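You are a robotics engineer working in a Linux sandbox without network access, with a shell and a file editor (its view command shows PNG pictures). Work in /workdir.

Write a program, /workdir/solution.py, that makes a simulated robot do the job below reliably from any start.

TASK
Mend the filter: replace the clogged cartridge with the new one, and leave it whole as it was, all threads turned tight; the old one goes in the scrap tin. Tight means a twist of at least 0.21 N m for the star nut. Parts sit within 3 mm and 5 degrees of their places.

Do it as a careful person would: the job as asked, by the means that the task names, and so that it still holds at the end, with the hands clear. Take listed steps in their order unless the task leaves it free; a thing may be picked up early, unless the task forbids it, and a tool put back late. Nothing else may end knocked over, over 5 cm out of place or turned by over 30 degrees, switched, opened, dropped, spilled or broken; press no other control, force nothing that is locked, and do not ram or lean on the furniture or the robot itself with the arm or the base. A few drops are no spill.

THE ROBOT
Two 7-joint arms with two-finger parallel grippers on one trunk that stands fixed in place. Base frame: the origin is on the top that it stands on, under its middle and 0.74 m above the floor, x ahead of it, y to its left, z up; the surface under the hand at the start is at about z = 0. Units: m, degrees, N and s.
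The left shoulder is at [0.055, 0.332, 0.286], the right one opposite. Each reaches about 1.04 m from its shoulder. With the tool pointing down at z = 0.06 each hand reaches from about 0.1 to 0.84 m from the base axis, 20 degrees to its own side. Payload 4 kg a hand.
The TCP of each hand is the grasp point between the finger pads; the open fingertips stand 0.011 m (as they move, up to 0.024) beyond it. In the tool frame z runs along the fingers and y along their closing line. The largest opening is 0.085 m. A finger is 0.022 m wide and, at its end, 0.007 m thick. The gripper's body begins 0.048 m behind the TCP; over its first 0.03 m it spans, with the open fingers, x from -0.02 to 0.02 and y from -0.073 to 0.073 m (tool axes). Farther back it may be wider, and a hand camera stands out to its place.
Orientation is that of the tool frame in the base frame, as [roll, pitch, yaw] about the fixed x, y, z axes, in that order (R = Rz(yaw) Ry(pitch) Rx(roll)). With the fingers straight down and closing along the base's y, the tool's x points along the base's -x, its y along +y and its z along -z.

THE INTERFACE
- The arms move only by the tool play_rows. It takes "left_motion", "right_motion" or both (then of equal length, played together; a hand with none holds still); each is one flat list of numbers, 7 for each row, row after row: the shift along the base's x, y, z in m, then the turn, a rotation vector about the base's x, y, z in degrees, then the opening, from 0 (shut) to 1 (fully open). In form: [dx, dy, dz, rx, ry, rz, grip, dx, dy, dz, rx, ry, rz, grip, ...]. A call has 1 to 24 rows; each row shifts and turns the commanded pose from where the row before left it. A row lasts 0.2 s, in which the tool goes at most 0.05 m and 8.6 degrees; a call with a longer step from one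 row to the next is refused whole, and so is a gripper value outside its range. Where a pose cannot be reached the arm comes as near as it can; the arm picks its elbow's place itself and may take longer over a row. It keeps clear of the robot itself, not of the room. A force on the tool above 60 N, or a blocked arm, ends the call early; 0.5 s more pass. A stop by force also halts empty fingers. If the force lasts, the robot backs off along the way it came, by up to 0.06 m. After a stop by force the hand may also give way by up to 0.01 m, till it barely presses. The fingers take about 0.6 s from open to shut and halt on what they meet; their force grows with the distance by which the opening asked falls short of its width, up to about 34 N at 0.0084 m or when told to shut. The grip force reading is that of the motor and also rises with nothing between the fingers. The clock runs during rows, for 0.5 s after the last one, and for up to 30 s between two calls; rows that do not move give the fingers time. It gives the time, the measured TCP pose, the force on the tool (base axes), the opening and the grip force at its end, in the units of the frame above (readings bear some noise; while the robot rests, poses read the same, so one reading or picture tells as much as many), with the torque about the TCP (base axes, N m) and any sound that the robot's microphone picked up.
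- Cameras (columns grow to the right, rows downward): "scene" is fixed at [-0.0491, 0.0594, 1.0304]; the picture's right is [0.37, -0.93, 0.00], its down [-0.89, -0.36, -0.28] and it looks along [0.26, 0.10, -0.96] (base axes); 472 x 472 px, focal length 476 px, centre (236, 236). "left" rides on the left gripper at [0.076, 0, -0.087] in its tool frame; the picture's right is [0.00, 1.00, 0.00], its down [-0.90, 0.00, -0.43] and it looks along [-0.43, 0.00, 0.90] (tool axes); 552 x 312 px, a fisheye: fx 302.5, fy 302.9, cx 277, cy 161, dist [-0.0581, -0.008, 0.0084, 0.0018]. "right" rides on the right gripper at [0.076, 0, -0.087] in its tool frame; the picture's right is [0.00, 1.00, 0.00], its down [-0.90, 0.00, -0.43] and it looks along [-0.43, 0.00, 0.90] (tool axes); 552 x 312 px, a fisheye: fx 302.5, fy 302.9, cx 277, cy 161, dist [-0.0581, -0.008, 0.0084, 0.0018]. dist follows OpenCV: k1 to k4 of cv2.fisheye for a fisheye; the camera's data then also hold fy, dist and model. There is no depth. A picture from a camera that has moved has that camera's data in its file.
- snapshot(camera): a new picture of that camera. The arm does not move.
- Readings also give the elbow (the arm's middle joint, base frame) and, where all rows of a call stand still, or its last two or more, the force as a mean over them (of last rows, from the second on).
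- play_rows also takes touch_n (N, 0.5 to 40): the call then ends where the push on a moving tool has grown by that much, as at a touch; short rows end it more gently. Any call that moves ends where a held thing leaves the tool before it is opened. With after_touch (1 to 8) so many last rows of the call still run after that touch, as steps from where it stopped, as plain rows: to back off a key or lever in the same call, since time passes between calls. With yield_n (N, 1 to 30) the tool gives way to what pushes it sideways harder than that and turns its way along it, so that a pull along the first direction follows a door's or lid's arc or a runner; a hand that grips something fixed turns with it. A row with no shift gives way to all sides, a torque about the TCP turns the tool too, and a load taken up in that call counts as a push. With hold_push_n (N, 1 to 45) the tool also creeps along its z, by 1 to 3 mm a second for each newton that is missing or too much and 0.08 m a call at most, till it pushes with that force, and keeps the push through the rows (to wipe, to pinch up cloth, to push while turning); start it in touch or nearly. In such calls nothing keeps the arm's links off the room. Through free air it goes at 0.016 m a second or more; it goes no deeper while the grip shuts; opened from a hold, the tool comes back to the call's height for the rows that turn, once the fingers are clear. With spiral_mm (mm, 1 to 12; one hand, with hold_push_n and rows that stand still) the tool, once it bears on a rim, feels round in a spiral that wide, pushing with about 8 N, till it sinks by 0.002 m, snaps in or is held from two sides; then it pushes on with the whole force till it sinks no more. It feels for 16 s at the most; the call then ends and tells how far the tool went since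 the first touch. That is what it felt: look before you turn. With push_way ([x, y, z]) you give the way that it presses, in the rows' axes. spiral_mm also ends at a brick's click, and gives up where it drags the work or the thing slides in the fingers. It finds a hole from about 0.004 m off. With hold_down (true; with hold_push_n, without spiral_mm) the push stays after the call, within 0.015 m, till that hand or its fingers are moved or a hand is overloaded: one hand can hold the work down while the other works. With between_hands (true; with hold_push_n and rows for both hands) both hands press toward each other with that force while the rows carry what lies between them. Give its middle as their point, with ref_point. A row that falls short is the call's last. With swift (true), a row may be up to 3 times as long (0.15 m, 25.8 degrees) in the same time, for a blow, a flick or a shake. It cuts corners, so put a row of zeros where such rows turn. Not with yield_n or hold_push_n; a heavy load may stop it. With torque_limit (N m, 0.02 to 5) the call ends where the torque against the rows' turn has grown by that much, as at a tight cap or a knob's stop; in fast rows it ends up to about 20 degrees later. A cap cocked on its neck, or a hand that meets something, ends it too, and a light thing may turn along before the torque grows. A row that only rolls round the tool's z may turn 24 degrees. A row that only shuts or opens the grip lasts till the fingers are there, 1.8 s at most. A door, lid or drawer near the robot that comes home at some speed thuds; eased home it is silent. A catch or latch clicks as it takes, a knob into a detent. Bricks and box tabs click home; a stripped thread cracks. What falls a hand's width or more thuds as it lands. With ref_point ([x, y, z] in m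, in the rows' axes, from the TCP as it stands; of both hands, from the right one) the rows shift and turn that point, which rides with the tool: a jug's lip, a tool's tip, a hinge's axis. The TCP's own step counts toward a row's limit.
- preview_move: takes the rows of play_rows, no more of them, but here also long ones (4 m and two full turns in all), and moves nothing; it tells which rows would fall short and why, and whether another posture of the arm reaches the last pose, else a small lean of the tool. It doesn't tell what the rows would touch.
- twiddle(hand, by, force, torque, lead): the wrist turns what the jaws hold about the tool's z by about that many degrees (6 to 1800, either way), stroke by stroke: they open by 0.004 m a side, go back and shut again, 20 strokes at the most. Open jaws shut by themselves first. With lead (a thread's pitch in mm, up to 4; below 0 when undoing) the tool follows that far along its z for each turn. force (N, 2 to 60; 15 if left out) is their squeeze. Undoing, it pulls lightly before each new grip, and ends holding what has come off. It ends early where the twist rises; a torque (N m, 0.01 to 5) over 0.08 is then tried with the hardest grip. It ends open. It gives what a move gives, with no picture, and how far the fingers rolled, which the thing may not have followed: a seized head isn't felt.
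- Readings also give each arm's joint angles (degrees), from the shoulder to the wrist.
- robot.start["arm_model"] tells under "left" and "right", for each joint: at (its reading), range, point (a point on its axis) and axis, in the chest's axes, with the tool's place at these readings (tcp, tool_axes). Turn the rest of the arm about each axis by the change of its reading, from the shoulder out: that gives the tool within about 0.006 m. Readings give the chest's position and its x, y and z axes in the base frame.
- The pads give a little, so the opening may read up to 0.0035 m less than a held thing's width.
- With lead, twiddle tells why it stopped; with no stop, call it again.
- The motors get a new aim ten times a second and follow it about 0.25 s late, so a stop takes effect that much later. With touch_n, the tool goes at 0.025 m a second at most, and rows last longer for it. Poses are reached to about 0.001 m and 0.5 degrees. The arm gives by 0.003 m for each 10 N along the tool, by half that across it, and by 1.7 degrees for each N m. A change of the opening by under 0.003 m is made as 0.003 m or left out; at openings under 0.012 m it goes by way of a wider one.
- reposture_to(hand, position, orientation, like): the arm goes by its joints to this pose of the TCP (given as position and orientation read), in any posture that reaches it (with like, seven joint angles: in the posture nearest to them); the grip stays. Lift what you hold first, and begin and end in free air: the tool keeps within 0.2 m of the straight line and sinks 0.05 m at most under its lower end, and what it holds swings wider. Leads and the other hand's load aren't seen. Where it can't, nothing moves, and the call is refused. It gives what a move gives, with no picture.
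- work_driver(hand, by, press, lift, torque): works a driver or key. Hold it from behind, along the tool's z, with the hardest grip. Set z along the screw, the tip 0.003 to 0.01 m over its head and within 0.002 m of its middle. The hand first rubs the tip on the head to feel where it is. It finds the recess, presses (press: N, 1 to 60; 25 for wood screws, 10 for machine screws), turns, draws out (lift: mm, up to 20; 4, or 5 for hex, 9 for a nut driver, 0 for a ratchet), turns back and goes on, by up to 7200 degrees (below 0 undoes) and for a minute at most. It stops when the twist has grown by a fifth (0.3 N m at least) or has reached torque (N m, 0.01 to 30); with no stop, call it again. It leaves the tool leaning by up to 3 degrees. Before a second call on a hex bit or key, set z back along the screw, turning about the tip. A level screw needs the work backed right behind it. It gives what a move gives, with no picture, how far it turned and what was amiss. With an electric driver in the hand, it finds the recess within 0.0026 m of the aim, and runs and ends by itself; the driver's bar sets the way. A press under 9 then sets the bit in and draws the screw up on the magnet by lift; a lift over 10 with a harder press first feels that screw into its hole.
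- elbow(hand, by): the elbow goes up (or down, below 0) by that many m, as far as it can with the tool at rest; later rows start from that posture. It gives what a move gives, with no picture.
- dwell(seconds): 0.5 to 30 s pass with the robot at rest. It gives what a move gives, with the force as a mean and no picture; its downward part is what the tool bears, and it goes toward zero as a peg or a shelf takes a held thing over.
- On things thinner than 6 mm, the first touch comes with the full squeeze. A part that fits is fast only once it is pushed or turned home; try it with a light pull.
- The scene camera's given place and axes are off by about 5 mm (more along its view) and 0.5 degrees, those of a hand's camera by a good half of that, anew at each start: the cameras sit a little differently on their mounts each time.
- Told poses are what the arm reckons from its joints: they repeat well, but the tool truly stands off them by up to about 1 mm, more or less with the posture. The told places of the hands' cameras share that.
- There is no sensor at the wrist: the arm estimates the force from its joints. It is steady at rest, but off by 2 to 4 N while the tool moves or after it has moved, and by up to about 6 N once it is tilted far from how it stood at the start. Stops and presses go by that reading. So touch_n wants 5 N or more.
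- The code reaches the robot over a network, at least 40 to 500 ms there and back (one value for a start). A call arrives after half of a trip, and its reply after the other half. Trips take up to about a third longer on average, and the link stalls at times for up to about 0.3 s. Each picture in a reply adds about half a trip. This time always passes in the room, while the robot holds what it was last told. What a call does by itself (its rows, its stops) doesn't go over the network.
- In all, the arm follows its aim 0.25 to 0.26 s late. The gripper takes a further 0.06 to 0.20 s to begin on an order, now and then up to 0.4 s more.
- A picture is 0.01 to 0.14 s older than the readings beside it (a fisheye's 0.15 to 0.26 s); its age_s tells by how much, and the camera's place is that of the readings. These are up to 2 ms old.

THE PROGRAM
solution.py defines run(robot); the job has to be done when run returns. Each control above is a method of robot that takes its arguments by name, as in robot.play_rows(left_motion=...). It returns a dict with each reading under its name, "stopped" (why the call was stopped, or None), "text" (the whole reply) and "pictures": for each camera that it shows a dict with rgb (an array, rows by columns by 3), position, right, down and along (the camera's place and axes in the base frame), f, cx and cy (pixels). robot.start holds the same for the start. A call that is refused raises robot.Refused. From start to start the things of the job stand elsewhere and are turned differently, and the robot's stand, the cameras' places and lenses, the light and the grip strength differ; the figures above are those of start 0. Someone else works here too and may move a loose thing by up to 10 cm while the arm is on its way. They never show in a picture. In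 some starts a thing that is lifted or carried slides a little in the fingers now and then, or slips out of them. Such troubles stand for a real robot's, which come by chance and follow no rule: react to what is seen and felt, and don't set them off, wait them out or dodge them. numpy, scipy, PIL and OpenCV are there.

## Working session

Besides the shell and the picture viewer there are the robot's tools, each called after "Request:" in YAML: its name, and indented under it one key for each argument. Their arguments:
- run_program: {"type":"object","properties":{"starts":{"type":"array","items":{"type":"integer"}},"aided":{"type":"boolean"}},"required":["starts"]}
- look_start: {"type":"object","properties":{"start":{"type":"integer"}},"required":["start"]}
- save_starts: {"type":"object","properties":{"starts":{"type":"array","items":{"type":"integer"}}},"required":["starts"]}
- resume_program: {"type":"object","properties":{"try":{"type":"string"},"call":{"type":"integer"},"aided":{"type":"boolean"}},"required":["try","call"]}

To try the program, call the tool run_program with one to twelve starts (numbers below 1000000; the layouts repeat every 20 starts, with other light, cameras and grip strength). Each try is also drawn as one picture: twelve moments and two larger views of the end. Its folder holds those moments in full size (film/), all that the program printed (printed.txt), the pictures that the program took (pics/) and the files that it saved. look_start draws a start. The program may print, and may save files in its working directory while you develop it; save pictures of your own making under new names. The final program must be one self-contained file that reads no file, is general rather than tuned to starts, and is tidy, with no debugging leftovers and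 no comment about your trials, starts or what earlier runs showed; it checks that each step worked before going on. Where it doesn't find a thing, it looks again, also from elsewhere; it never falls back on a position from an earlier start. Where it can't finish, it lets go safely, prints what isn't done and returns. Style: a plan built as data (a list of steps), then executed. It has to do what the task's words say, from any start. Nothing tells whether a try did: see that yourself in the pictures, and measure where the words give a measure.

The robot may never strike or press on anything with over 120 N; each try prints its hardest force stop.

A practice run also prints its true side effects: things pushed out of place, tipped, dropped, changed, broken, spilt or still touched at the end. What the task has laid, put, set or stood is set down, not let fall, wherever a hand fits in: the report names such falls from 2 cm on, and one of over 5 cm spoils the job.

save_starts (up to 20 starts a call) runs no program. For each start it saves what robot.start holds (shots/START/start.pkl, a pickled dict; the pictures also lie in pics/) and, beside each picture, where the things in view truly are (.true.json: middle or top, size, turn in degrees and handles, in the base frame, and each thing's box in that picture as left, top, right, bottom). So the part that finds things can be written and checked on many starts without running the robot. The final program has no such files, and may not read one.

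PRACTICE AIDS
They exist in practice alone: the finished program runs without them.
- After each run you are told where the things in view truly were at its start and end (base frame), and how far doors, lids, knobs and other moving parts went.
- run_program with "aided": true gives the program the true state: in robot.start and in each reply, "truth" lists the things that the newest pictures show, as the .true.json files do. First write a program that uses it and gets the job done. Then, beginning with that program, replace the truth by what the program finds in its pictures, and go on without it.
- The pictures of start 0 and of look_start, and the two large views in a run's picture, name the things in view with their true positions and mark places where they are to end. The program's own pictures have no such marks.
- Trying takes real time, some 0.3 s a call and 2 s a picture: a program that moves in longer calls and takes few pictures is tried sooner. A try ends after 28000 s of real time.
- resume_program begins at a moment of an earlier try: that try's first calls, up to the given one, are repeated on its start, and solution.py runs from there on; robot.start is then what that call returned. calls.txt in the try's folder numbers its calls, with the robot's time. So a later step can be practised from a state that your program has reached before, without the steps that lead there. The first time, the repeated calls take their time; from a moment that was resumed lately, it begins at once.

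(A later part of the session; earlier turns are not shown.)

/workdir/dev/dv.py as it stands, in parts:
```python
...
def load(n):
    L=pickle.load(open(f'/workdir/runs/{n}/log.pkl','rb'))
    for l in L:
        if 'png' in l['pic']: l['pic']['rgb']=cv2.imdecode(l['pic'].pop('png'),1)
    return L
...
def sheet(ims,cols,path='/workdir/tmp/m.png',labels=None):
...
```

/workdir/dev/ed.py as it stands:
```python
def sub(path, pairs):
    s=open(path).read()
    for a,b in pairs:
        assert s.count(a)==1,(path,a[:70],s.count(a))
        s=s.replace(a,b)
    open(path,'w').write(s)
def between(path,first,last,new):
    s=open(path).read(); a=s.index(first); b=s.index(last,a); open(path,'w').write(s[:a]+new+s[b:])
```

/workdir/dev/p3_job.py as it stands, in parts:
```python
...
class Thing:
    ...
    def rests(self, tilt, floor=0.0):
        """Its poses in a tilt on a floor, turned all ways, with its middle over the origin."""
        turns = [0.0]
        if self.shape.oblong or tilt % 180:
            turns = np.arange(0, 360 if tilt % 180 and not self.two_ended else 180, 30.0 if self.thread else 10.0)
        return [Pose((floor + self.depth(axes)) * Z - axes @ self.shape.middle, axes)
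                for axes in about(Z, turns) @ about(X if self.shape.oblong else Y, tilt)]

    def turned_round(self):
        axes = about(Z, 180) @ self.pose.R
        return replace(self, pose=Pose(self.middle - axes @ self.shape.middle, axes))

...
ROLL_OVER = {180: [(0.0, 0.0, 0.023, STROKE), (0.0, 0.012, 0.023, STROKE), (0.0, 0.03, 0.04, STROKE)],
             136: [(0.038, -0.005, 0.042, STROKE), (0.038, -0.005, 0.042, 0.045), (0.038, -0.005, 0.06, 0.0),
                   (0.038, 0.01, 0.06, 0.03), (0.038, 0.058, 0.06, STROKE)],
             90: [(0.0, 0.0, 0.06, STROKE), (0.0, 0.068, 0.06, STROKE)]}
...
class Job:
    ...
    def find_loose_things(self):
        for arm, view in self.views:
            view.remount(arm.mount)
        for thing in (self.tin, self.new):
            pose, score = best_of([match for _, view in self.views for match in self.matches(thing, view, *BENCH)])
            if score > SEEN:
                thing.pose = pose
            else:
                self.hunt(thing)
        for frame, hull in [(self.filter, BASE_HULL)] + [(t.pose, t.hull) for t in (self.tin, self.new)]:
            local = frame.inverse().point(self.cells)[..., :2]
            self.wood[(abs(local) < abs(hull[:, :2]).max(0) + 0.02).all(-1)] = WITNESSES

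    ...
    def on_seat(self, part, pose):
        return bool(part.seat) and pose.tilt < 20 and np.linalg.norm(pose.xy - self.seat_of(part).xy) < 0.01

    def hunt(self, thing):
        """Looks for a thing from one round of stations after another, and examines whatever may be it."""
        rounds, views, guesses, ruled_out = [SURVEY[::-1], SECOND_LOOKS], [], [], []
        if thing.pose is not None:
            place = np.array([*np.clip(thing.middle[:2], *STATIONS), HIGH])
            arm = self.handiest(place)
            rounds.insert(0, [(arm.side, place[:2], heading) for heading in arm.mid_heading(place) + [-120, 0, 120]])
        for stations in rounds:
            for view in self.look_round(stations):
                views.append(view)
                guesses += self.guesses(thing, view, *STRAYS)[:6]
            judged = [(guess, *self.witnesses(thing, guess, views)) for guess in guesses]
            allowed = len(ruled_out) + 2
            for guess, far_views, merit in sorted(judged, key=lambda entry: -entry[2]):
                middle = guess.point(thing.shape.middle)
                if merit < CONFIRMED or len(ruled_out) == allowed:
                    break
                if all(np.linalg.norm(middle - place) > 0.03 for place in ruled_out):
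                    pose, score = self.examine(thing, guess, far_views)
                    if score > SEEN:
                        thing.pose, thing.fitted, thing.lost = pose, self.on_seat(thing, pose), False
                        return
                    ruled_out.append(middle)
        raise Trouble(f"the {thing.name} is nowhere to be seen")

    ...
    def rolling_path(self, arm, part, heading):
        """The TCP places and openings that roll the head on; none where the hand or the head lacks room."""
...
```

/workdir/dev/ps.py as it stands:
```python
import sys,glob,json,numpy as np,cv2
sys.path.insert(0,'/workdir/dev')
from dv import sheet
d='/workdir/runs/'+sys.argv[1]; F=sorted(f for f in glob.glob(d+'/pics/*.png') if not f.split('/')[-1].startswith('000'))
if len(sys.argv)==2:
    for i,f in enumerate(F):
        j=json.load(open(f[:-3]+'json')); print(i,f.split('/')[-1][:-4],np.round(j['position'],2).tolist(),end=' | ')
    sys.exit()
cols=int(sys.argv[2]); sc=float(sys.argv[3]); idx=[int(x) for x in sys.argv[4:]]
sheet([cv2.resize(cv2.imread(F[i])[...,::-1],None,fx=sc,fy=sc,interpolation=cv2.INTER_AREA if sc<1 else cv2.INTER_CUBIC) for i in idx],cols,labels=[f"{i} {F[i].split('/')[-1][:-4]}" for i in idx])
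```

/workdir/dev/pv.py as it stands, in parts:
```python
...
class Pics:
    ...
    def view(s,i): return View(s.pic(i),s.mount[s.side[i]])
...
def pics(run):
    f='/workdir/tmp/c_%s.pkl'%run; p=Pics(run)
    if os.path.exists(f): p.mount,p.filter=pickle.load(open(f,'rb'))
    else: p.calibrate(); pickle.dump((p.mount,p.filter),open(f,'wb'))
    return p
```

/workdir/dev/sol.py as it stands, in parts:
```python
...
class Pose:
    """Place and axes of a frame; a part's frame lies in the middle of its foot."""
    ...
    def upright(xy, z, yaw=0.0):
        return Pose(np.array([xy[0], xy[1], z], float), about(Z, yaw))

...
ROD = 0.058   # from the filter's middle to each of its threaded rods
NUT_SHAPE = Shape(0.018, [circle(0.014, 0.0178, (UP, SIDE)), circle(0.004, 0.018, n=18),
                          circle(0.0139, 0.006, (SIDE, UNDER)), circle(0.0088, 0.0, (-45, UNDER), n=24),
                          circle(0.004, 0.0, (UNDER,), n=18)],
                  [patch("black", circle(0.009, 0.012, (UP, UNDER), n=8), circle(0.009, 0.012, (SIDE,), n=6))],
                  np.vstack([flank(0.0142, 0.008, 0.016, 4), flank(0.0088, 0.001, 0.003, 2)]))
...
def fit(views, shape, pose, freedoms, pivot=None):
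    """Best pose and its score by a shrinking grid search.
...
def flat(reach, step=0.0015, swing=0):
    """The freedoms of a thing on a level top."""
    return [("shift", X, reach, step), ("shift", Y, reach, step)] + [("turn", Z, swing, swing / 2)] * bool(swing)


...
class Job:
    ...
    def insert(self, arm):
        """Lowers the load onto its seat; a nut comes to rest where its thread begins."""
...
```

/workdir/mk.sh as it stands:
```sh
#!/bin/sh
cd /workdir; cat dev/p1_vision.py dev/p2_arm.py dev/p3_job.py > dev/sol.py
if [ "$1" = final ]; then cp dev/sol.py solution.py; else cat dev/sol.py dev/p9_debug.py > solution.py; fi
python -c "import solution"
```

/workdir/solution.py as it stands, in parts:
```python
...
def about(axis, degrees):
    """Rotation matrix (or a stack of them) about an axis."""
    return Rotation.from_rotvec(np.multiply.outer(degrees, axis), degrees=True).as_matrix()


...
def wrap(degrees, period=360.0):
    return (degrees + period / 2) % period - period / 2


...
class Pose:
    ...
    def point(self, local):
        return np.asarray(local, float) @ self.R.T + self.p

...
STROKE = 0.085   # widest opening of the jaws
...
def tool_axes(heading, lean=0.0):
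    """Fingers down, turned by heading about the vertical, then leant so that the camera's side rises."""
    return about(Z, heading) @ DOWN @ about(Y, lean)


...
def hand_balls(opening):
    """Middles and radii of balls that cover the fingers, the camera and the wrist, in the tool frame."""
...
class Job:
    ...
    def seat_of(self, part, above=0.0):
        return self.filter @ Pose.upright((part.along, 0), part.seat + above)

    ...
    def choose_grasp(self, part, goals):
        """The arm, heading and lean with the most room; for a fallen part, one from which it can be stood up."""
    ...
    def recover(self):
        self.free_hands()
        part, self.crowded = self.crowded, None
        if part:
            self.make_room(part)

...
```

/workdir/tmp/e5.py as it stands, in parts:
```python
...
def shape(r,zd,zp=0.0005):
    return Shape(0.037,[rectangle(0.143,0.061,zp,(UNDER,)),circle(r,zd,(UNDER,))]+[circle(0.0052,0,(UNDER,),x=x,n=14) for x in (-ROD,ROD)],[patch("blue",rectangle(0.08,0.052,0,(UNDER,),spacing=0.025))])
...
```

View /workdir/runs/039_start132/film.png

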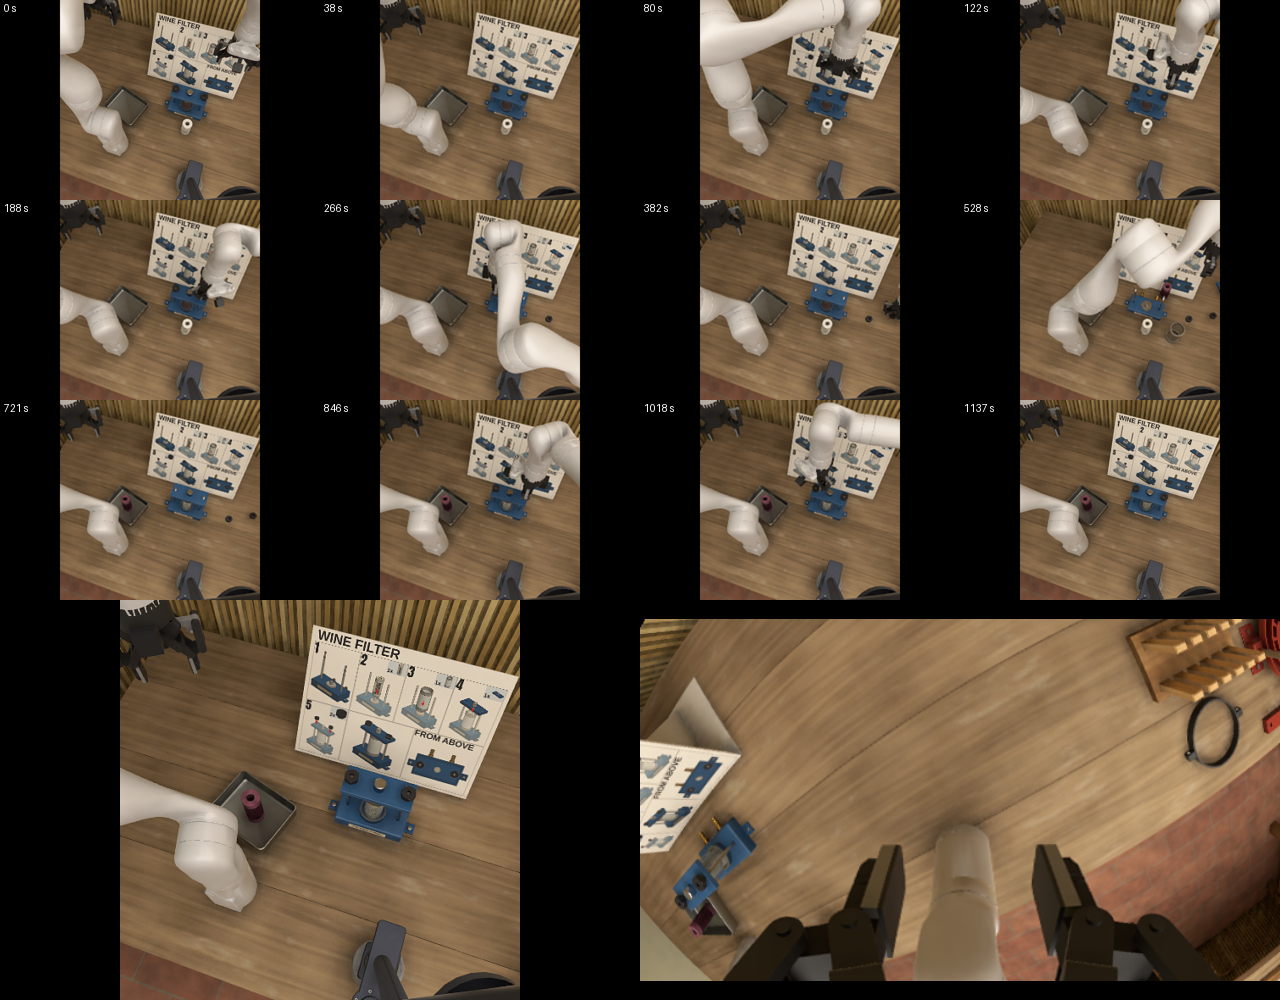

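```bash
cd /workdir; python dev/ps.py 039_start141 | tr '|' '\n' | tail -42 | tr '\n' '|' ; echo; python - <<'E'
import sys,glob,cv2; sys.path.insert(0,'/workdir/dev')
from dv import sheet
F=sorted(f for f in glob.glob('/workdir/runs/039_start132/pics/*.png') if not f.split('/')[-1].startswith('000'))
sheet([cv2.imread(f)[...,::-1].copy() for f in F[-4:]],2,labels=[f.split('/')[-1] for f in F[-4:]])
E
```

```text
 63 316_right [0.36, 0.08, 0.34] | 64 321_right [0.36, 0.08, 0.22] | 65 328_right [0.47, -0.37, 0.4] | 66 331_right [0.47, -0.37, 0.16] | 67 335_right [0.47, -0.37, 0.11] | 68 338_right [0.47, -0.37, 0.31] | 69 341_right [0.36, 0.08, 0.31] | 70 345_right [0.36, 0.08, 0.29] | 71 351_right [0.36, 0.08, 0.25] | 72 357_right [0.55, -0.27, 0.4] | 73 360_right [0.54, -0.27, 0.16] | 74 365_right [0.55, -0.27, 0.11] | 75 371_right [0.44, -0.34, 0.51] | 76 373_right [0.55, -0.26, 0.51] | 77 375_right [0.42, -0.21, 0.51] | 78 380_right [0.4, -0.42, 0.18] | 79 384_right [0.55, -0.42, 0.18] | 80 389_right [0.55, -0.26, 0.18] | 81 393_right [0.4, -0.26, 0.18] | 82 400_right [0.55, -0.38, 0.4] | 83 403_right [0.55, -0.38, 0.16] | 84 409_right [0.55, -0.38, 0.11] | 85 412_right [0.55, -0.38, 0.32] | 86 416_right [0.36, 0.13, 0.31] | 87 419_right [0.36, 0.13, 0.3] | 88 424_right [0.36, 0.13, 0.28] | 89 445_right [0.46, -0.15, 0.4] | 90 449_right [0.46, -0.15, 0.16] | 91 454_right [0.46, -0.16, 0.11] | 92 457_right [0.46, -0.16, 0.31] | 93 460_right [0.36, 0.02, 0.31] | 94 463_right [0.36, 0.02, 0.29] | 95 469_right [0.36, 0.02, 0.28] | 96 495_right [0.4, -0.12, 0.27] | 97 497_right [0.32, 0.01, 0.27] | 98 508_right [0.42, 0.01, 0.27] | 99 510_right [0.3, 0.11, 0.27] | 100 525_right [0.35, -0.13, 0.27] | 101 527_right [0.37, 0.02, 0.27] | 102 543_right [0.36, -0.02, 0.27] | 103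 545_right [0.36, 0.14, 0.27] | 
```

View /workdir/tmp/m.png

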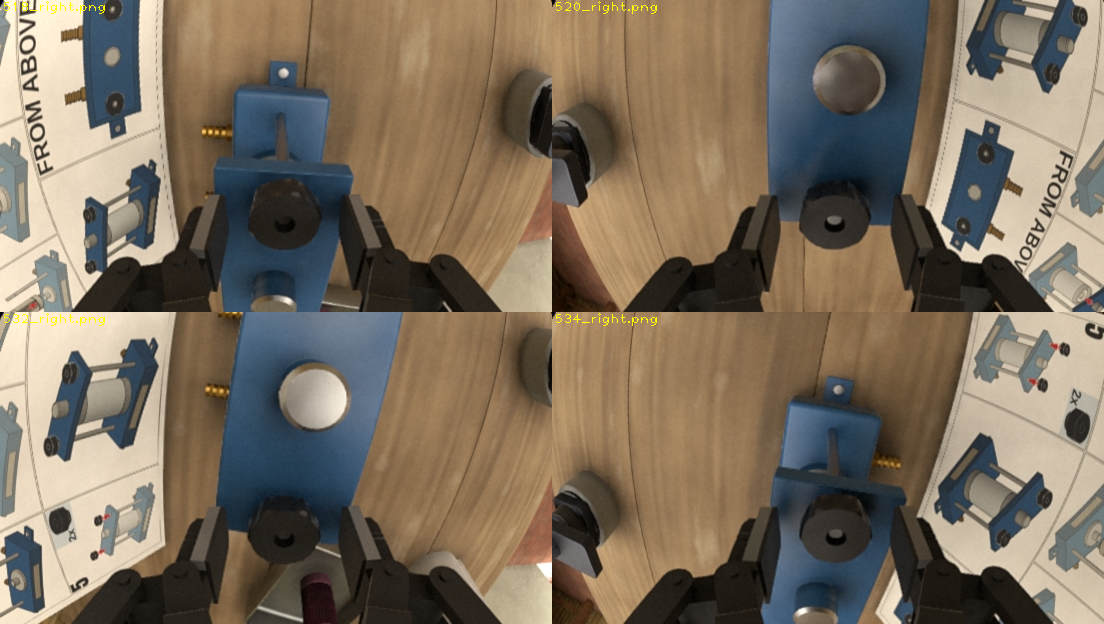

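```bash
cd /workdir; python dev/ps.py 039_start141 2 0.8 72 73 74 75; cp tmp/m.png tmp/n.png; cat > tmp/ht.py <<'E'
import sys,glob,json,cv2,numpy as np; sys.path.insert(0,'/workdir/dev')
from pv import *
E
cat dev/pv.py
```

```text
import sys,glob,json,numpy as np,cv2
sys.path.insert(0,'/workdir/dev')
from dv import *
class Pics:
    def __init__(s,run):
        d='/workdir/runs/'+run; s.F=sorted(f for f in glob.glob(d+'/pics/*.png') if not f.split('/')[-1].startswith('000'))
        s.calls=[l.split() for l in open(d+'/calls.txt')]; s.snap=[int(c[0]) for c in s.calls if c[-1]=='snapshot']
        s.side=[f[:-4].split('_')[-1] for f in s.F]; s.mount={'left':np.zeros(6),'right':np.zeros(6)}
        s.P=[None]*len(s.F)
    def pic(s,i):
        if s.P[i] is None:
            j=json.load(open(s.F[i][:-3]+'json')); j['rgb']=np.ascontiguousarray(cv2.imread(s.F[i])[...,::-1]); s.P[i]=j
        return s.P[i]
    def view(s,i): return View(s.pic(i),s.mount[s.side[i]])
    def calibrate(s):
        rests=[Pose(np.array([0,0,0.137]),about(Z,a)) for a in np.arange(0,180,10.)]
        pose,_=best_of([m for i in range(4) for m in search(s.view(i),CLOSED_SHAPE,rests,*BENCH)])
        head=Pose.upright(pose.xy,0.137,90+wrap(pose.yaw-90,180))
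        for side,r in (('left',range(4,10)),('right',range(10,16))):
            s.mount[side],head,sc=solve_mount([s.view(i) for i in r],head)
        s.filter=Pose.upright(head.xy,0,head.yaw); return s
import os,pickle
def pics(run):
    f='/workdir/tmp/c_%s.pkl'%run; p=Pics(run)
    if os.path.exists(f): p.mount,p.filter=pickle.load(open(f,'rb'))
    else: p.calibrate(); pickle.dump((p.mount,p.filter),open(f,'wb'))
    return p
```

View /workdir/tmp/n.png

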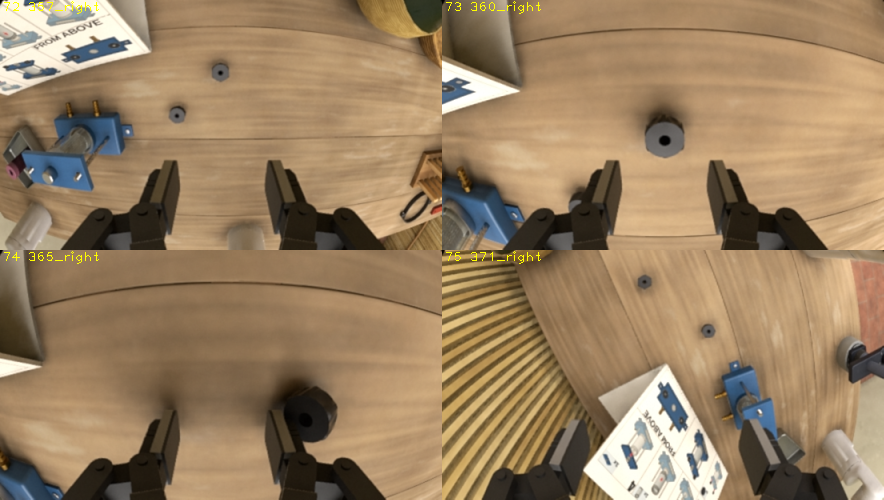

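```bash
cd /workdir; cat > tmp/ht.py <<'E'
import sys; sys.path.insert(0,'/workdir/dev')
from pv import *
for n in (132,133,141):
    p=pics('039_start%d'%n); N=len(p.F); out=[]
    for idx,al in (((N-4,N-3),-ROD),((N-2,N-1),ROD)):
        pose,sc=fit([p.view(i) for i in idx],NUT_SHAPE,p.filter@Pose.upright((al,0),0.157),flat(0.003)+[("shift",Z,0.008,0.001)])
        out.append((np.round((pose.p+[0,0,0.009])*1000,1).tolist(),round(sc,2)))
    print(n,np.round(p.filter.p*1000,1),out)
E
python tmp/ht.py
```

```text
132 [309.7 100.6   0. ] [([309.8, 42.5, 161.9], 0.79), ([309.5, 158.4, 162.7], 0.76)]
133 [ 309.8 -149.9    0. ] [([309.9, -208.0, 163.5], 0.77), ([309.3, -91.5, 163.2], 0.76)]
141 [359.7   0.5   0. ] [([359.4, -57.4, 163.1], 0.72), ([359.4, 58.5, 162.9], 0.77)]
```

```bash
cd /workdir; cat > tmp/mr.py <<'E'
import sys,pickle,glob; sys.path.insert(0,'/workdir')
from solution import *
class R: start=pickle.load(open(sorted(glob.glob('/workdir/shots/*/start.pkl'))[0],'rb')); Refused=RuntimeError
j=Job(R); j.filter=Pose.upright((0.36,0),0,90); j.wood[:]=2
for t in j.things:
    if t.fitted: t.pose=j.seat_of(t)
j.tin.pose=Pose.upright((0.3,0.25),0); j.new.pose=Pose.upright((0.36,-0.33),0)
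j.head.fitted=False; j.head.pose=Pose.upright((0.305,-0.33),0,90); j.use=lambda s:j.arms[s]
try: j.choose_grasp(j.head,j.seat_of(j.head).p[None])
except Trouble as t: print(t,'|',j.crowded.name)
j.free_hands=lambda:None; j.hunt=lambda t:print('hunt',t.name); j.take=lambda t,g:print('take',t.name,j.choose_grasp(t,g)[1:]); j.set_down=lambda a:print('set down')
j.recover(); print(j.crowded)
E
python tmp/mr.py; grep -n "#\|\"\"\"" solution.py | grep -i "trial\|start \|earlier\|debug\|test\|run " ; grep -n "open(\|pickle\|truth" solution.py; python - <<'E'
import ast,re
s=open('/workdir/solution.py').read(); t=ast.parse(s)
names=[n.name for n in ast.walk(t) if isinstance(n,(ast.FunctionDef,ast.ClassDef))]+[x.id for n in t.body if isinstance(n,ast.Assign) for g in n.targets for x in ast.walk(g) if isinstance(x,ast.Name)]
print('unused:',[n for n in names if len(re.findall(r'\b%s\b'%n,s))<2], 'max line',max(map(len,s.splitlines())))
E
cmp solution.py dev/sol_v5.py && echo same
```

```text
there is no room for a hand at the head | head
hunt new cartridge
take new cartridge (np.float64(180.0), 0)
set down
None
238:        """For each pose, how well the picture's edges run along those of the shape's outlines that show."""
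unused: ['__matmul__'] max line 120
same
```

Request:
run_program:
  starts: [142,143,144,145,146,147,148,149,150,151]

```text
start 142: the program ran to its end; ended at 1139 s after 444 calls; force stops 0; side effects: none; picture: runs/040_start142/film.png
truly, at the start (base frame, m): new cartridge middle [0.23, -0.132, 0.049], turned -53.0 degrees; clear sleeve middle [0.36, 0.0, 0.087], turned -90.0 degrees; filter head middle [0.36, 0.0, 0.155], turned -90.0 degrees; star nut middle [0.36, 0.058, 0.163], turned -90.0 degrees; star nut middle [0.36, -0.058, 0.163], turned -90.0 degrees; clogged cartridge middle [0.36, 0.0, 0.087], turned -90.0 degrees; flt scrap top [0.27, 0.265, 0.004], turned -129.0 degrees; wine filter leaflet middle [0.627, -0.107, 0.133], turned -88.0 degrees; scrap tin middle [0.27, 0.265, 0.02], turned -129.0 degrees
truly, at the end (base frame, m): new cartridge middle [0.36, 0.0, 0.087], turned -23.0 degrees; clear sleeve middle [0.36, 0.0, 0.087], turned -90.0 degrees; filter head middle [0.36, 0.0, 0.156], turned -90.0 degrees; star nut middle [0.36, 0.058, 0.163], turned 52.0 degrees; star nut middle [0.36, -0.058, 0.163], turned -36.0 degrees; clogged cartridge middle [0.259, 0.25, 0.053], turned -121.0 degrees; flt scrap top [0.27, 0.265, 0.004], turned -129.0 degrees
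The filter is mended.

start 143: the program ran to its end; ended at 1181 s after 467 calls; force stops 0; side effects: none; picture: runs/040_start143/film.png
truly, at the start (base frame, m): new cartridge middle [0.206, -0.194, 0.049], turned 177.0 degrees; clear sleeve middle [0.31, -0.1, 0.087], turned -90.0 degrees; filter head middle [0.31, -0.1, 0.155], turned -90.0 degrees; star nut middle [0.31, -0.042, 0.163], turned -90.0 degrees; star nut middle [0.31, -0.158, 0.163], turned -90.0 degrees; clogged cartridge middle [0.31, -0.1, 0.087], turned -90.0 degrees; flt scrap top [0.209, 0.219, 0.004], turned -87.0 degrees; wine filter leaflet middle [0.53, -0.091, 0.133], turned -78.0 degrees
truly, at the end (base frame, m): new cartridge middle [0.311, -0.099, 0.087], turned 123.0 degrees; clear sleeve middle [0.31, -0.1, 0.087], turned -51.0 degrees; filter head middle [0.311, -0.1, 0.156], turned -90.0 degrees; star nut middle [0.31, -0.042, 0.163], turned -36.0 degrees; star nut middle [0.31, -0.158, 0.163], turned 1.0 degrees; clogged cartridge middle [0.212, 0.212, 0.053], turned -84.0 degrees; flt scrap top [0.209, 0.219, 0.004], turned -87.0 degrees
The filter is mended.

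start 144: the program ran to its end; ended at 999 s after 437 calls; force stops 0; side effects: none; picture: runs/040_start144/film.png
truly, at the start (base frame, m): new cartridge middle [0.453, 0.032, 0.049], turned 68.0 degrees; clear sleeve middle [0.36, -0.05, 0.087], turned -90.0 degrees; filter head middle [0.36, -0.05, 0.155], turned -90.0 degrees; star nut middle [0.36, 0.008, 0.163], turned -90.0 degrees; star nut middle [0.36, -0.108, 0.163], turned -90.0 degrees; clogged cartridge middle [0.36, -0.05, 0.087], turned -90.0 degrees; flt scrap top [0.261, 0.27, 0.004], turned -60.0 degrees; wine filter leaflet middle [0.614, -0.068, 0.133], turned -88.0 degrees; scrap tin middle [0.261, 0.27, 0.02], turned -60.0 degrees
truly, at the end (base frame, m): new cartridge middle [0.36, -0.05, 0.087], turned 130.0 degrees; clear sleeve middle [0.36, -0.05, 0.087], turned -120.0 degrees; filter head middle [0.361, -0.05, 0.156], turned -90.0 degrees; star nut middle [0.36, 0.008, 0.163], turned 56.0 degrees; star nut middle [0.36, -0.108, 0.163], turned -23.0 degrees; clogged cartridge middle [0.254, 0.26, 0.053], turned -120.0 degrees; flt scrap top [0.261, 0.27, 0.004], turned -60.0 degrees
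The filter is mended.

start 145: the program ran to its end; ended at 1074 s after 440 calls; force stops 0; side effects: none; picture: runs/040_start145/film.png
truly, at the start (base frame, m): new cartridge middle [0.37, -0.118, 0.049], turned 159.0 degrees; clear sleeve middle [0.36, 0.1, 0.087], turned -90.0 degrees; filter head middle [0.36, 0.1, 0.155], turned -90.0 degrees; star nut middle [0.36, 0.158, 0.163], turned -90.0 degrees; star nut middle [0.36, 0.042, 0.163], turned -90.0 degrees; clogged cartridge middle [0.36, 0.1, 0.087], turned -90.0 degrees; flt scrap top [0.29, 0.447, 0.004], turned -101.0 degrees; wine filter leaflet middle [0.586, 0.194, 0.133], turned -83.0 degrees; scrap tin middle [0.29, 0.447, 0.02], turned -101.0 degrees
truly, at the end (base frame, m): new cartridge middle [0.36, 0.1, 0.087], turned -141.0 degrees; clear sleeve middle [0.36, 0.1, 0.087], turned -30.0 degrees; filter head middle [0.36, 0.101, 0.156], turned -90.0 degrees; star nut middle [0.36, 0.158, 0.163], turned 14.0 degrees; star nut middle [0.36, 0.042, 0.163], turned 49.0 degrees; clogged cartridge middle [0.29, 0.441, 0.053], turned 30.0 degrees; flt scrap top [0.29, 0.447, 0.004], turned -101.0 degrees; scrap tin middle [0.29, 0.447, 0.02], turned -101.0 degrees
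The filter is mended.

start 146: the program ran to its end; ended at 1219 s after 479 calls; force stops 0; side effects: none; picture: runs/040_start146/film.png
truly, at the start (base frame, m): new cartridge middle [0.357, -0.336, 0.049], turned 169.0 degrees; clear sleeve middle [0.36, 0.0, 0.087], turned -90.0 degrees; filter head middle [0.36, 0.0, 0.155], turned -90.0 degrees; star nut middle [0.36, 0.058, 0.163], turned -90.0 degrees; star nut middle [0.36, -0.058, 0.163], turned -90.0 degrees; clogged cartridge middle [0.36, 0.0, 0.087], turned -90.0 degrees; flt scrap top [0.344, 0.192, 0.004], turned -77.0 degrees; scrap tin middle [0.344, 0.192, 0.02], turned -77.0 degrees; wine filter leaflet middle [0.601, 0.075, 0.133], turned -95.0 degrees
truly, at the end (base frame, m): new cartridge middle [0.36, 0.0, 0.087], turned -101.0 degrees; clear sleeve middle [0.36, 0.0, 0.087], turned -90.0 degrees; filter head middle [0.361, 0.0, 0.156], turned -90.0 degrees; star nut middle [0.36, 0.058, 0.163], turned 28.0 degrees; star nut middle [0.36, -0.058, 0.163], turned 28.0 degrees; clogged cartridge middle [0.346, 0.196, 0.053], turned -120.0 degrees; flt scrap top [0.344, 0.192, 0.004], turned -77.0 degrees
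The filter is mended.

start 147: the program ran to its end; ended at 1120 s after 436 calls; force stops 0; side effects: none; picture: runs/040_start147/film.png
truly, at the start (base frame, m): new cartridge middle [0.443, -0.251, 0.049], turned -138.0 degrees; clear sleeve middle [0.31, 0.05, 0.087], turned -90.0 degrees; filter head middle [0.31, 0.05, 0.155], turned -90.0 degrees; star nut middle [0.31, 0.108, 0.163], turned -90.0 degrees; star nut middle [0.31, -0.008, 0.163], turned -90.0 degrees; clogged cartridge middle [0.31, 0.05, 0.087], turned -90.0 degrees; flt scrap top [0.312, 0.308, 0.004], turned -75.0 degrees; wine filter leaflet middle [0.544, 0.176, 0.133], turned -93.0 degrees; scrap tin middle [0.312, 0.308, 0.02], turned -75.0 degrees
truly, at the end (base frame, m): new cartridge middle [0.311, 0.05, 0.087], turned -47.0 degrees; clear sleeve middle [0.31, 0.05, 0.087], turned -55.0 degrees; filter head middle [0.311, 0.05, 0.156], turned -90.0 degrees; star nut middle [0.31, 0.108, 0.163], turned 28.0 degrees; star nut middle [0.31, -0.008, 0.163], turned -82.0 degrees; clogged cartridge middle [0.313, 0.3, 0.053], turned 0.0 degrees; scrap tin middle [0.312, 0.308, 0.02], turned -75.0 degrees
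The filter is mended.

start 148: the program ran to its end; ended at 1028 s after 437 calls; force stops 0; side effects: none; picture: runs/040_start148/film.png
truly, at the start (base frame, m): new cartridge middle [0.224, -0.165, 0.049], turned 146.0 degrees; clear sleeve middle [0.36, -0.1, 0.087], turned -90.0 degrees; filter head middle [0.36, -0.1, 0.155], turned -90.0 degrees; star nut middle [0.36, -0.042, 0.163], turned -90.0 degrees; star nut middle [0.36, -0.158, 0.163], turned -90.0 degrees; clogged cartridge middle [0.36, -0.1, 0.087], turned -90.0 degrees; flt scrap top [0.473, 0.244, 0.004], turned -103.0 degrees; wine filter leaflet middle [0.561, -0.208, 0.133], turned -81.0 degrees; scrap tin middle [0.473, 0.244, 0.02], turned -103.0 degrees
truly, at the end (base frame, m): new cartridge middle [0.36, -0.1, 0.087], turned 177.0 degrees; clear sleeve middle [0.36, -0.1, 0.087], turned -60.0 degrees; filter head middle [0.36, -0.101, 0.156], turned -90.0 degrees; star nut middle [0.36, -0.042, 0.163], turned 8.0 degrees; star nut middle [0.36, -0.158, 0.163], turned 47.0 degrees; clogged cartridge middle [0.471, 0.245, 0.053], turned -30.0 degrees; flt scrap top [0.473, 0.244, 0.004], turned -103.0 degrees
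The filter is mended.

start 149: the program ran to its end; ended at 1104 s after 428 calls; force stops 0; side effects: none; picture: runs/040_start149/film.png
truly, at the start (base frame, m): new cartridge middle [0.297, -0.189, 0.049], turned 128.0 degrees; clear sleeve middle [0.36, 0.05, 0.087], turned -90.0 degrees; filter head middle [0.36, 0.05, 0.155], turned -90.0 degrees; star nut middle [0.36, 0.108, 0.163], turned -90.0 degrees; star nut middle [0.36, -0.008, 0.163], turned -90.0 degrees; clogged cartridge middle [0.36, 0.05, 0.087], turned -90.0 degrees; flt scrap top [0.297, 0.388, 0.004], turned -88.0 degrees; scrap tin middle [0.297, 0.388, 0.02], turned -88.0 degrees; wine filter leaflet middle [0.619, 0.168, 0.133], turned -90.0 degrees
truly, at the end (base frame, m): new cartridge middle [0.36, 0.05, 0.087], turned -172.0 degrees; clear sleeve middle [0.36, 0.05, 0.087], turned -90.0 degrees; filter head middle [0.361, 0.05, 0.156], turned -90.0 degrees; star nut middle [0.36, 0.108, 0.163], turned 105.0 degrees; star nut middle [0.36, -0.008, 0.163], turned -18.0 degrees; clogged cartridge middle [0.294, 0.395, 0.053], turned -30.0 degrees; flt scrap top [0.297, 0.388, 0.004], turned -88.0 degrees; scrap tin middle [0.297, 0.388, 0.02], turned -88.0 degrees
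The filter is mended.

start 150: the program ran to its end; ended at 1086 s after 483 calls; force stops 0; side effects: none; picture: runs/040_start150/film.png
truly, at the start (base frame, m): new cartridge middle [0.377, -0.256, 0.049], turned -162.0 degrees; clear sleeve middle [0.36, -0.1, 0.087], turned -90.0 degrees; filter head middle [0.36, -0.1, 0.155], turned -90.0 degrees; star nut middle [0.36, -0.042, 0.163], turned -90.0 degrees; star nut middle [0.36, -0.158, 0.163], turned -90.0 degrees; clogged cartridge middle [0.36, -0.1, 0.087], turned -90.0 degrees; flt scrap top [0.304, 0.224, 0.004], turned -65.0 degrees; wine filter leaflet middle [0.585, -0.174, 0.133], turned -101.0 degrees; scrap tin middle [0.304, 0.224, 0.02], turned -65.0 degrees
truly, at the end (base frame, m): new cartridge middle [0.36, -0.099, 0.087], turned -41.0 degrees; clear sleeve middle [0.36, -0.1, 0.087], turned -95.0 degrees; filter head middle [0.36, -0.1, 0.156], turned 89.0 degrees; star nut middle [0.36, -0.042, 0.163], turned 144.0 degrees; star nut middle [0.36, -0.158, 0.163], turned -59.0 degrees; clogged cartridge middle [0.306, 0.222, 0.053], turned -120.0 degrees; flt scrap top [0.304, 0.224, 0.004], turned -65.0 degrees
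fit the head: the head is not between the fingers
The filter is mended.

start 151: the program ran to its end; ended at 1083 s after 442 calls; force stops 0; side effects: none; picture: runs/040_start151/film.png
truly, at the start (base frame, m): new cartridge middle [0.234, -0.242, 0.049], turned 110.0 degrees; clear sleeve middle [0.36, -0.1, 0.087], turned -90.0 degrees; filter head middle [0.36, -0.1, 0.155], turned -90.0 degrees; star nut middle [0.36, -0.042, 0.163], turned -90.0 degrees; star nut middle [0.36, -0.158, 0.163], turned -90.0 degrees; clogged cartridge middle [0.36, -0.1, 0.087], turned -90.0 degrees; flt scrap top [0.228, 0.16, 0.004], turned -79.0 degrees; straw wine flask middle [0.64, -0.66, 0.158], turned 120.0 degrees; wine filter leaflet middle [0.564, -0.148, 0.133], turned -106.0 degrees; scrap tin middle [0.228, 0.16, 0.02], turned -79.0 degrees
truly, at the end (base frame, m): new cartridge middle [0.36, -0.1, 0.087], turned 81.0 degrees; clear sleeve middle [0.36, -0.1, 0.087], turned -60.0 degrees; filter head middle [0.361, -0.1, 0.156], turned -90.0 degrees; star nut middle [0.36, -0.042, 0.163], turned 32.0 degrees; star nut middle [0.36, -0.158, 0.163], turned 11.0 degrees; clogged cartridge middle [0.231, 0.157, 0.053], turned -89.0 degrees; flt scrap top [0.228, 0.16, 0.004], turned -79.0 degrees
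The filter is mended.
```

```bash
cd /workdir; python dev/ps.py 040_start150 | tr '|' '\n' | sed -n 64,84p | tr '\n' '|'; echo; python dev/ps.py 040_start150 3 0.66 64 65 66 67 68 69
```

```text
 63 309_right [0.36, -0.02, 0.34] | 64 312_right [0.36, -0.02, 0.23] | 65 318_right [0.44, -0.46, 0.4] | 66 321_right [0.44, -0.46, 0.16] | 67 327_right [0.43, -0.46, 0.11] | 68 331_right [0.31, -0.47, 0.51] | 69 333_right [0.44, -0.44, 0.51] | 70 335_right [0.35, -0.35, 0.51] | 71 341_right [0.24, -0.52, 0.27] | 72 345_right [0.43, -0.57, 0.27] | 73 349_right [0.53, -0.46, 0.27] | 74 354_right [0.34, -0.36, 0.27] | 75 360_right [0.46, -0.54, 0.4] | 76 363_right [0.48, -0.55, 0.14] | 77 366_right [0.48, -0.55, 0.09] | 78 369_right [0.48, -0.55, 0.3] | 79 373_right [0.36, -0.18, 0.32] | 80 377_right [0.36, -0.2, 0.27] | 81 383_right [0.36, -0.2, 0.23] | 82 389_right [0.43, 0.15, 0.4] | 83 392_right [0.43, 0.15, 0.16] |
```

View /workdir/tmp/m.png

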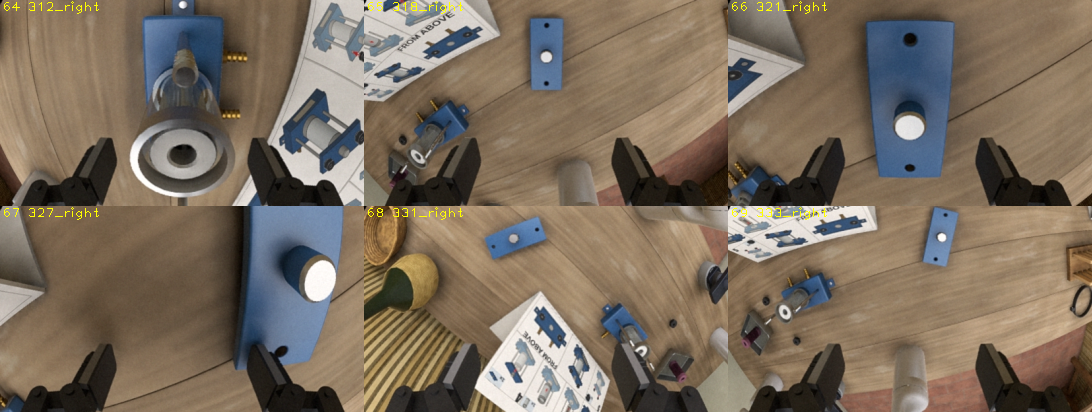

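```bash
cd /workdir; python - <<'E'
import sys; sys.path.insert(0,'dev')
from ed import *
sub('dev/p3_job.py',[
('''    def turned_round(self):''','''    def follow(self, pose):
        """Takes on a new pose; a plate looks alike at both ends, so it is taken to have turned the shorter way."""
        swapped = self.shape.oblong and self.pose is not None and pose.R[:, 0] @ self.pose.R[:, 0] < 0
        self.pose = Pose(pose.p, pose.R @ about(Z, 180)) if swapped else pose

    def turned_round(self):'''),
('''            thing.pose = pose
            if thing.shape.oblong and pose.tilt < 20 and abs(wrap(pose.yaw - last.yaw)) > 90:
                thing.pose = thing.turned_round().pose
''','''            thing.follow(pose)
'''),
('''                        thing.pose, thing.fitted, thing.lost = pose, self.on_seat(thing, pose), False
''','''                        thing.follow(pose)
                        thing.fitted, thing.lost = self.on_seat(thing, pose), False
'''),
])
E
./mk.sh final; cat > tmp/fo.py <<'E'
import sys,pickle,glob; sys.path.insert(0,'/workdir')
from solution import *
class R: start=pickle.load(open(sorted(glob.glob('/workdir/shots/*/start.pkl'))[0],'rb')); Refused=RuntimeError
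j=Job(R); j.filter=Pose.upright((0.36,0),0,90); j.wood[:]=2; j.use=lambda s:j.arms[s]
for t in j.things:
    if t.fitted: t.pose=j.seat_of(t)
j.tin.follow(Pose.upright((0.3,0.25),0)); j.new.pose=Pose.upright((0.2,0.1),0); h=j.head; h.fitted=False
for tilt in (0,90,136,180):
    out=[]
    for last in (20,200):
        h.pose=Pose.upright((0.4,-0.35),0,last); r=h.rests(tilt)[3]; h.follow(Pose(r.p+[0.4,-0.35,0],r.R)); j.tried=[]
        a,hd,lean=j.choose_grasp(h,j.seat_of(h).p[None]); path=h.overturned and j.rolling_path(a,h,hd)
        out.append((np.round(h.pose.R[:2,0],2).tolist(),round(h.pose.tilt),round(hd)%360,lean,path and np.round(path[-1][0],3).tolist()))
    print(tilt,out)
E
python tmp/fo.py; diff dev/sol_v5.py solution.py; cp solution.py dev/sol_v6.py; awk 'length>120' solution.py
```

```text
0 [([0.87, 0.5], 0, 210, 0, False), ([-0.87, -0.5], 0, 210, 0, False)]
90 [([0.87, 0.5], 90, 210, 0, []), ([-0.87, -0.5], 90, 210, 0, [])]
136 [([0.87, 0.5], 136, 210, 0, []), ([-0.87, -0.5], 136, 210, 0, [])]
180 [([0.87, 0.5], 180, 210, 0, [0.415, -0.376, 0.04]), ([-0.87, -0.5], 180, 210, 0, [0.415, -0.376, 0.04])]
733a734,738
>     def follow(self, pose):
>         """Takes on a new pose; a plate looks alike at both ends, so it is taken to have turned the shorter way."""
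>         swapped = self.shape.oblong and self.pose is not None and pose.R[:, 0] @ self.pose.R[:, 0] < 0
>         self.pose = Pose(pose.p, pose.R @ about(Z, 180)) if swapped else pose
> 
920,922c925
<             thing.pose = pose
<             if thing.shape.oblong and pose.tilt < 20 and abs(wrap(pose.yaw - last.yaw)) > 90:
<                 thing.pose = thing.turned_round().pose
---
>             thing.follow(pose)
995c998,999
<                         thing.pose, thing.fitted, thing.lost = pose, self.on_seat(thing, pose), False
---
>                         thing.follow(pose)
>                         thing.fitted, thing.lost = self.on_seat(thing, pose), False
```

```bash
cd /workdir; python - <<'E'
import sys; sys.path.insert(0,'dev')
from ed import *
between('dev/p3_job.py','    def rolling_path(','    def choose_grasp(','''    def rolling_path(self, arm, part, heading):
        """The TCP places and openings that roll the head away from its boss; none where there is no room."""
        tilt, obstacles = min(ROLL_OVER, key=lambda rest: abs(rest - part.pose.tilt)), self.obstacles(part)
        backwards = part.pose.R[:, 2] @ tool_axes(heading)[:, 1] > 0.3
        frame, path = Pose.upright(part.middle, 0.0, heading + 180 * backwards), np.array(ROLL_OVER[tilt])
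        places = frame.point(path[:, :3])
        room = min(self.room(arm, obstacles, places, heading, 0, hand_balls(STROKE)).min(),
                   obstacles.query(frame.point(part.hull + 0.06 * Y))[0].min())
        needed = 0.03 if tilt == 180 else 0.004   # on its back it can still be carried to a roomier spot
        return list(zip(places, path[:, 3])) if room > needed else []

''')
E
./mk.sh final; python tmp/fo.py; cp solution.py dev/sol_v6.py; awk 'length>120' solution.py
```

```text
0 [([0.87, 0.5], 0, 210, 0, False), ([-0.87, -0.5], 0, 210, 0, False)]
90 [([0.87, 0.5], 90, 210, 0, [0.366, -0.291, 0.06]), ([-0.87, -0.5], 90, 210, 0, [0.366, -0.291, 0.06])]
136 [([0.87, 0.5], 136, 210, 0, [0.404, -0.281, 0.06]), ([-0.87, -0.5], 136, 210, 0, [0.404, -0.281, 0.06])]
180 [([0.87, 0.5], 180, 210, 0, [0.415, -0.376, 0.04]), ([-0.87, -0.5], 180, 210, 0, [0.415, -0.376, 0.04])]
```

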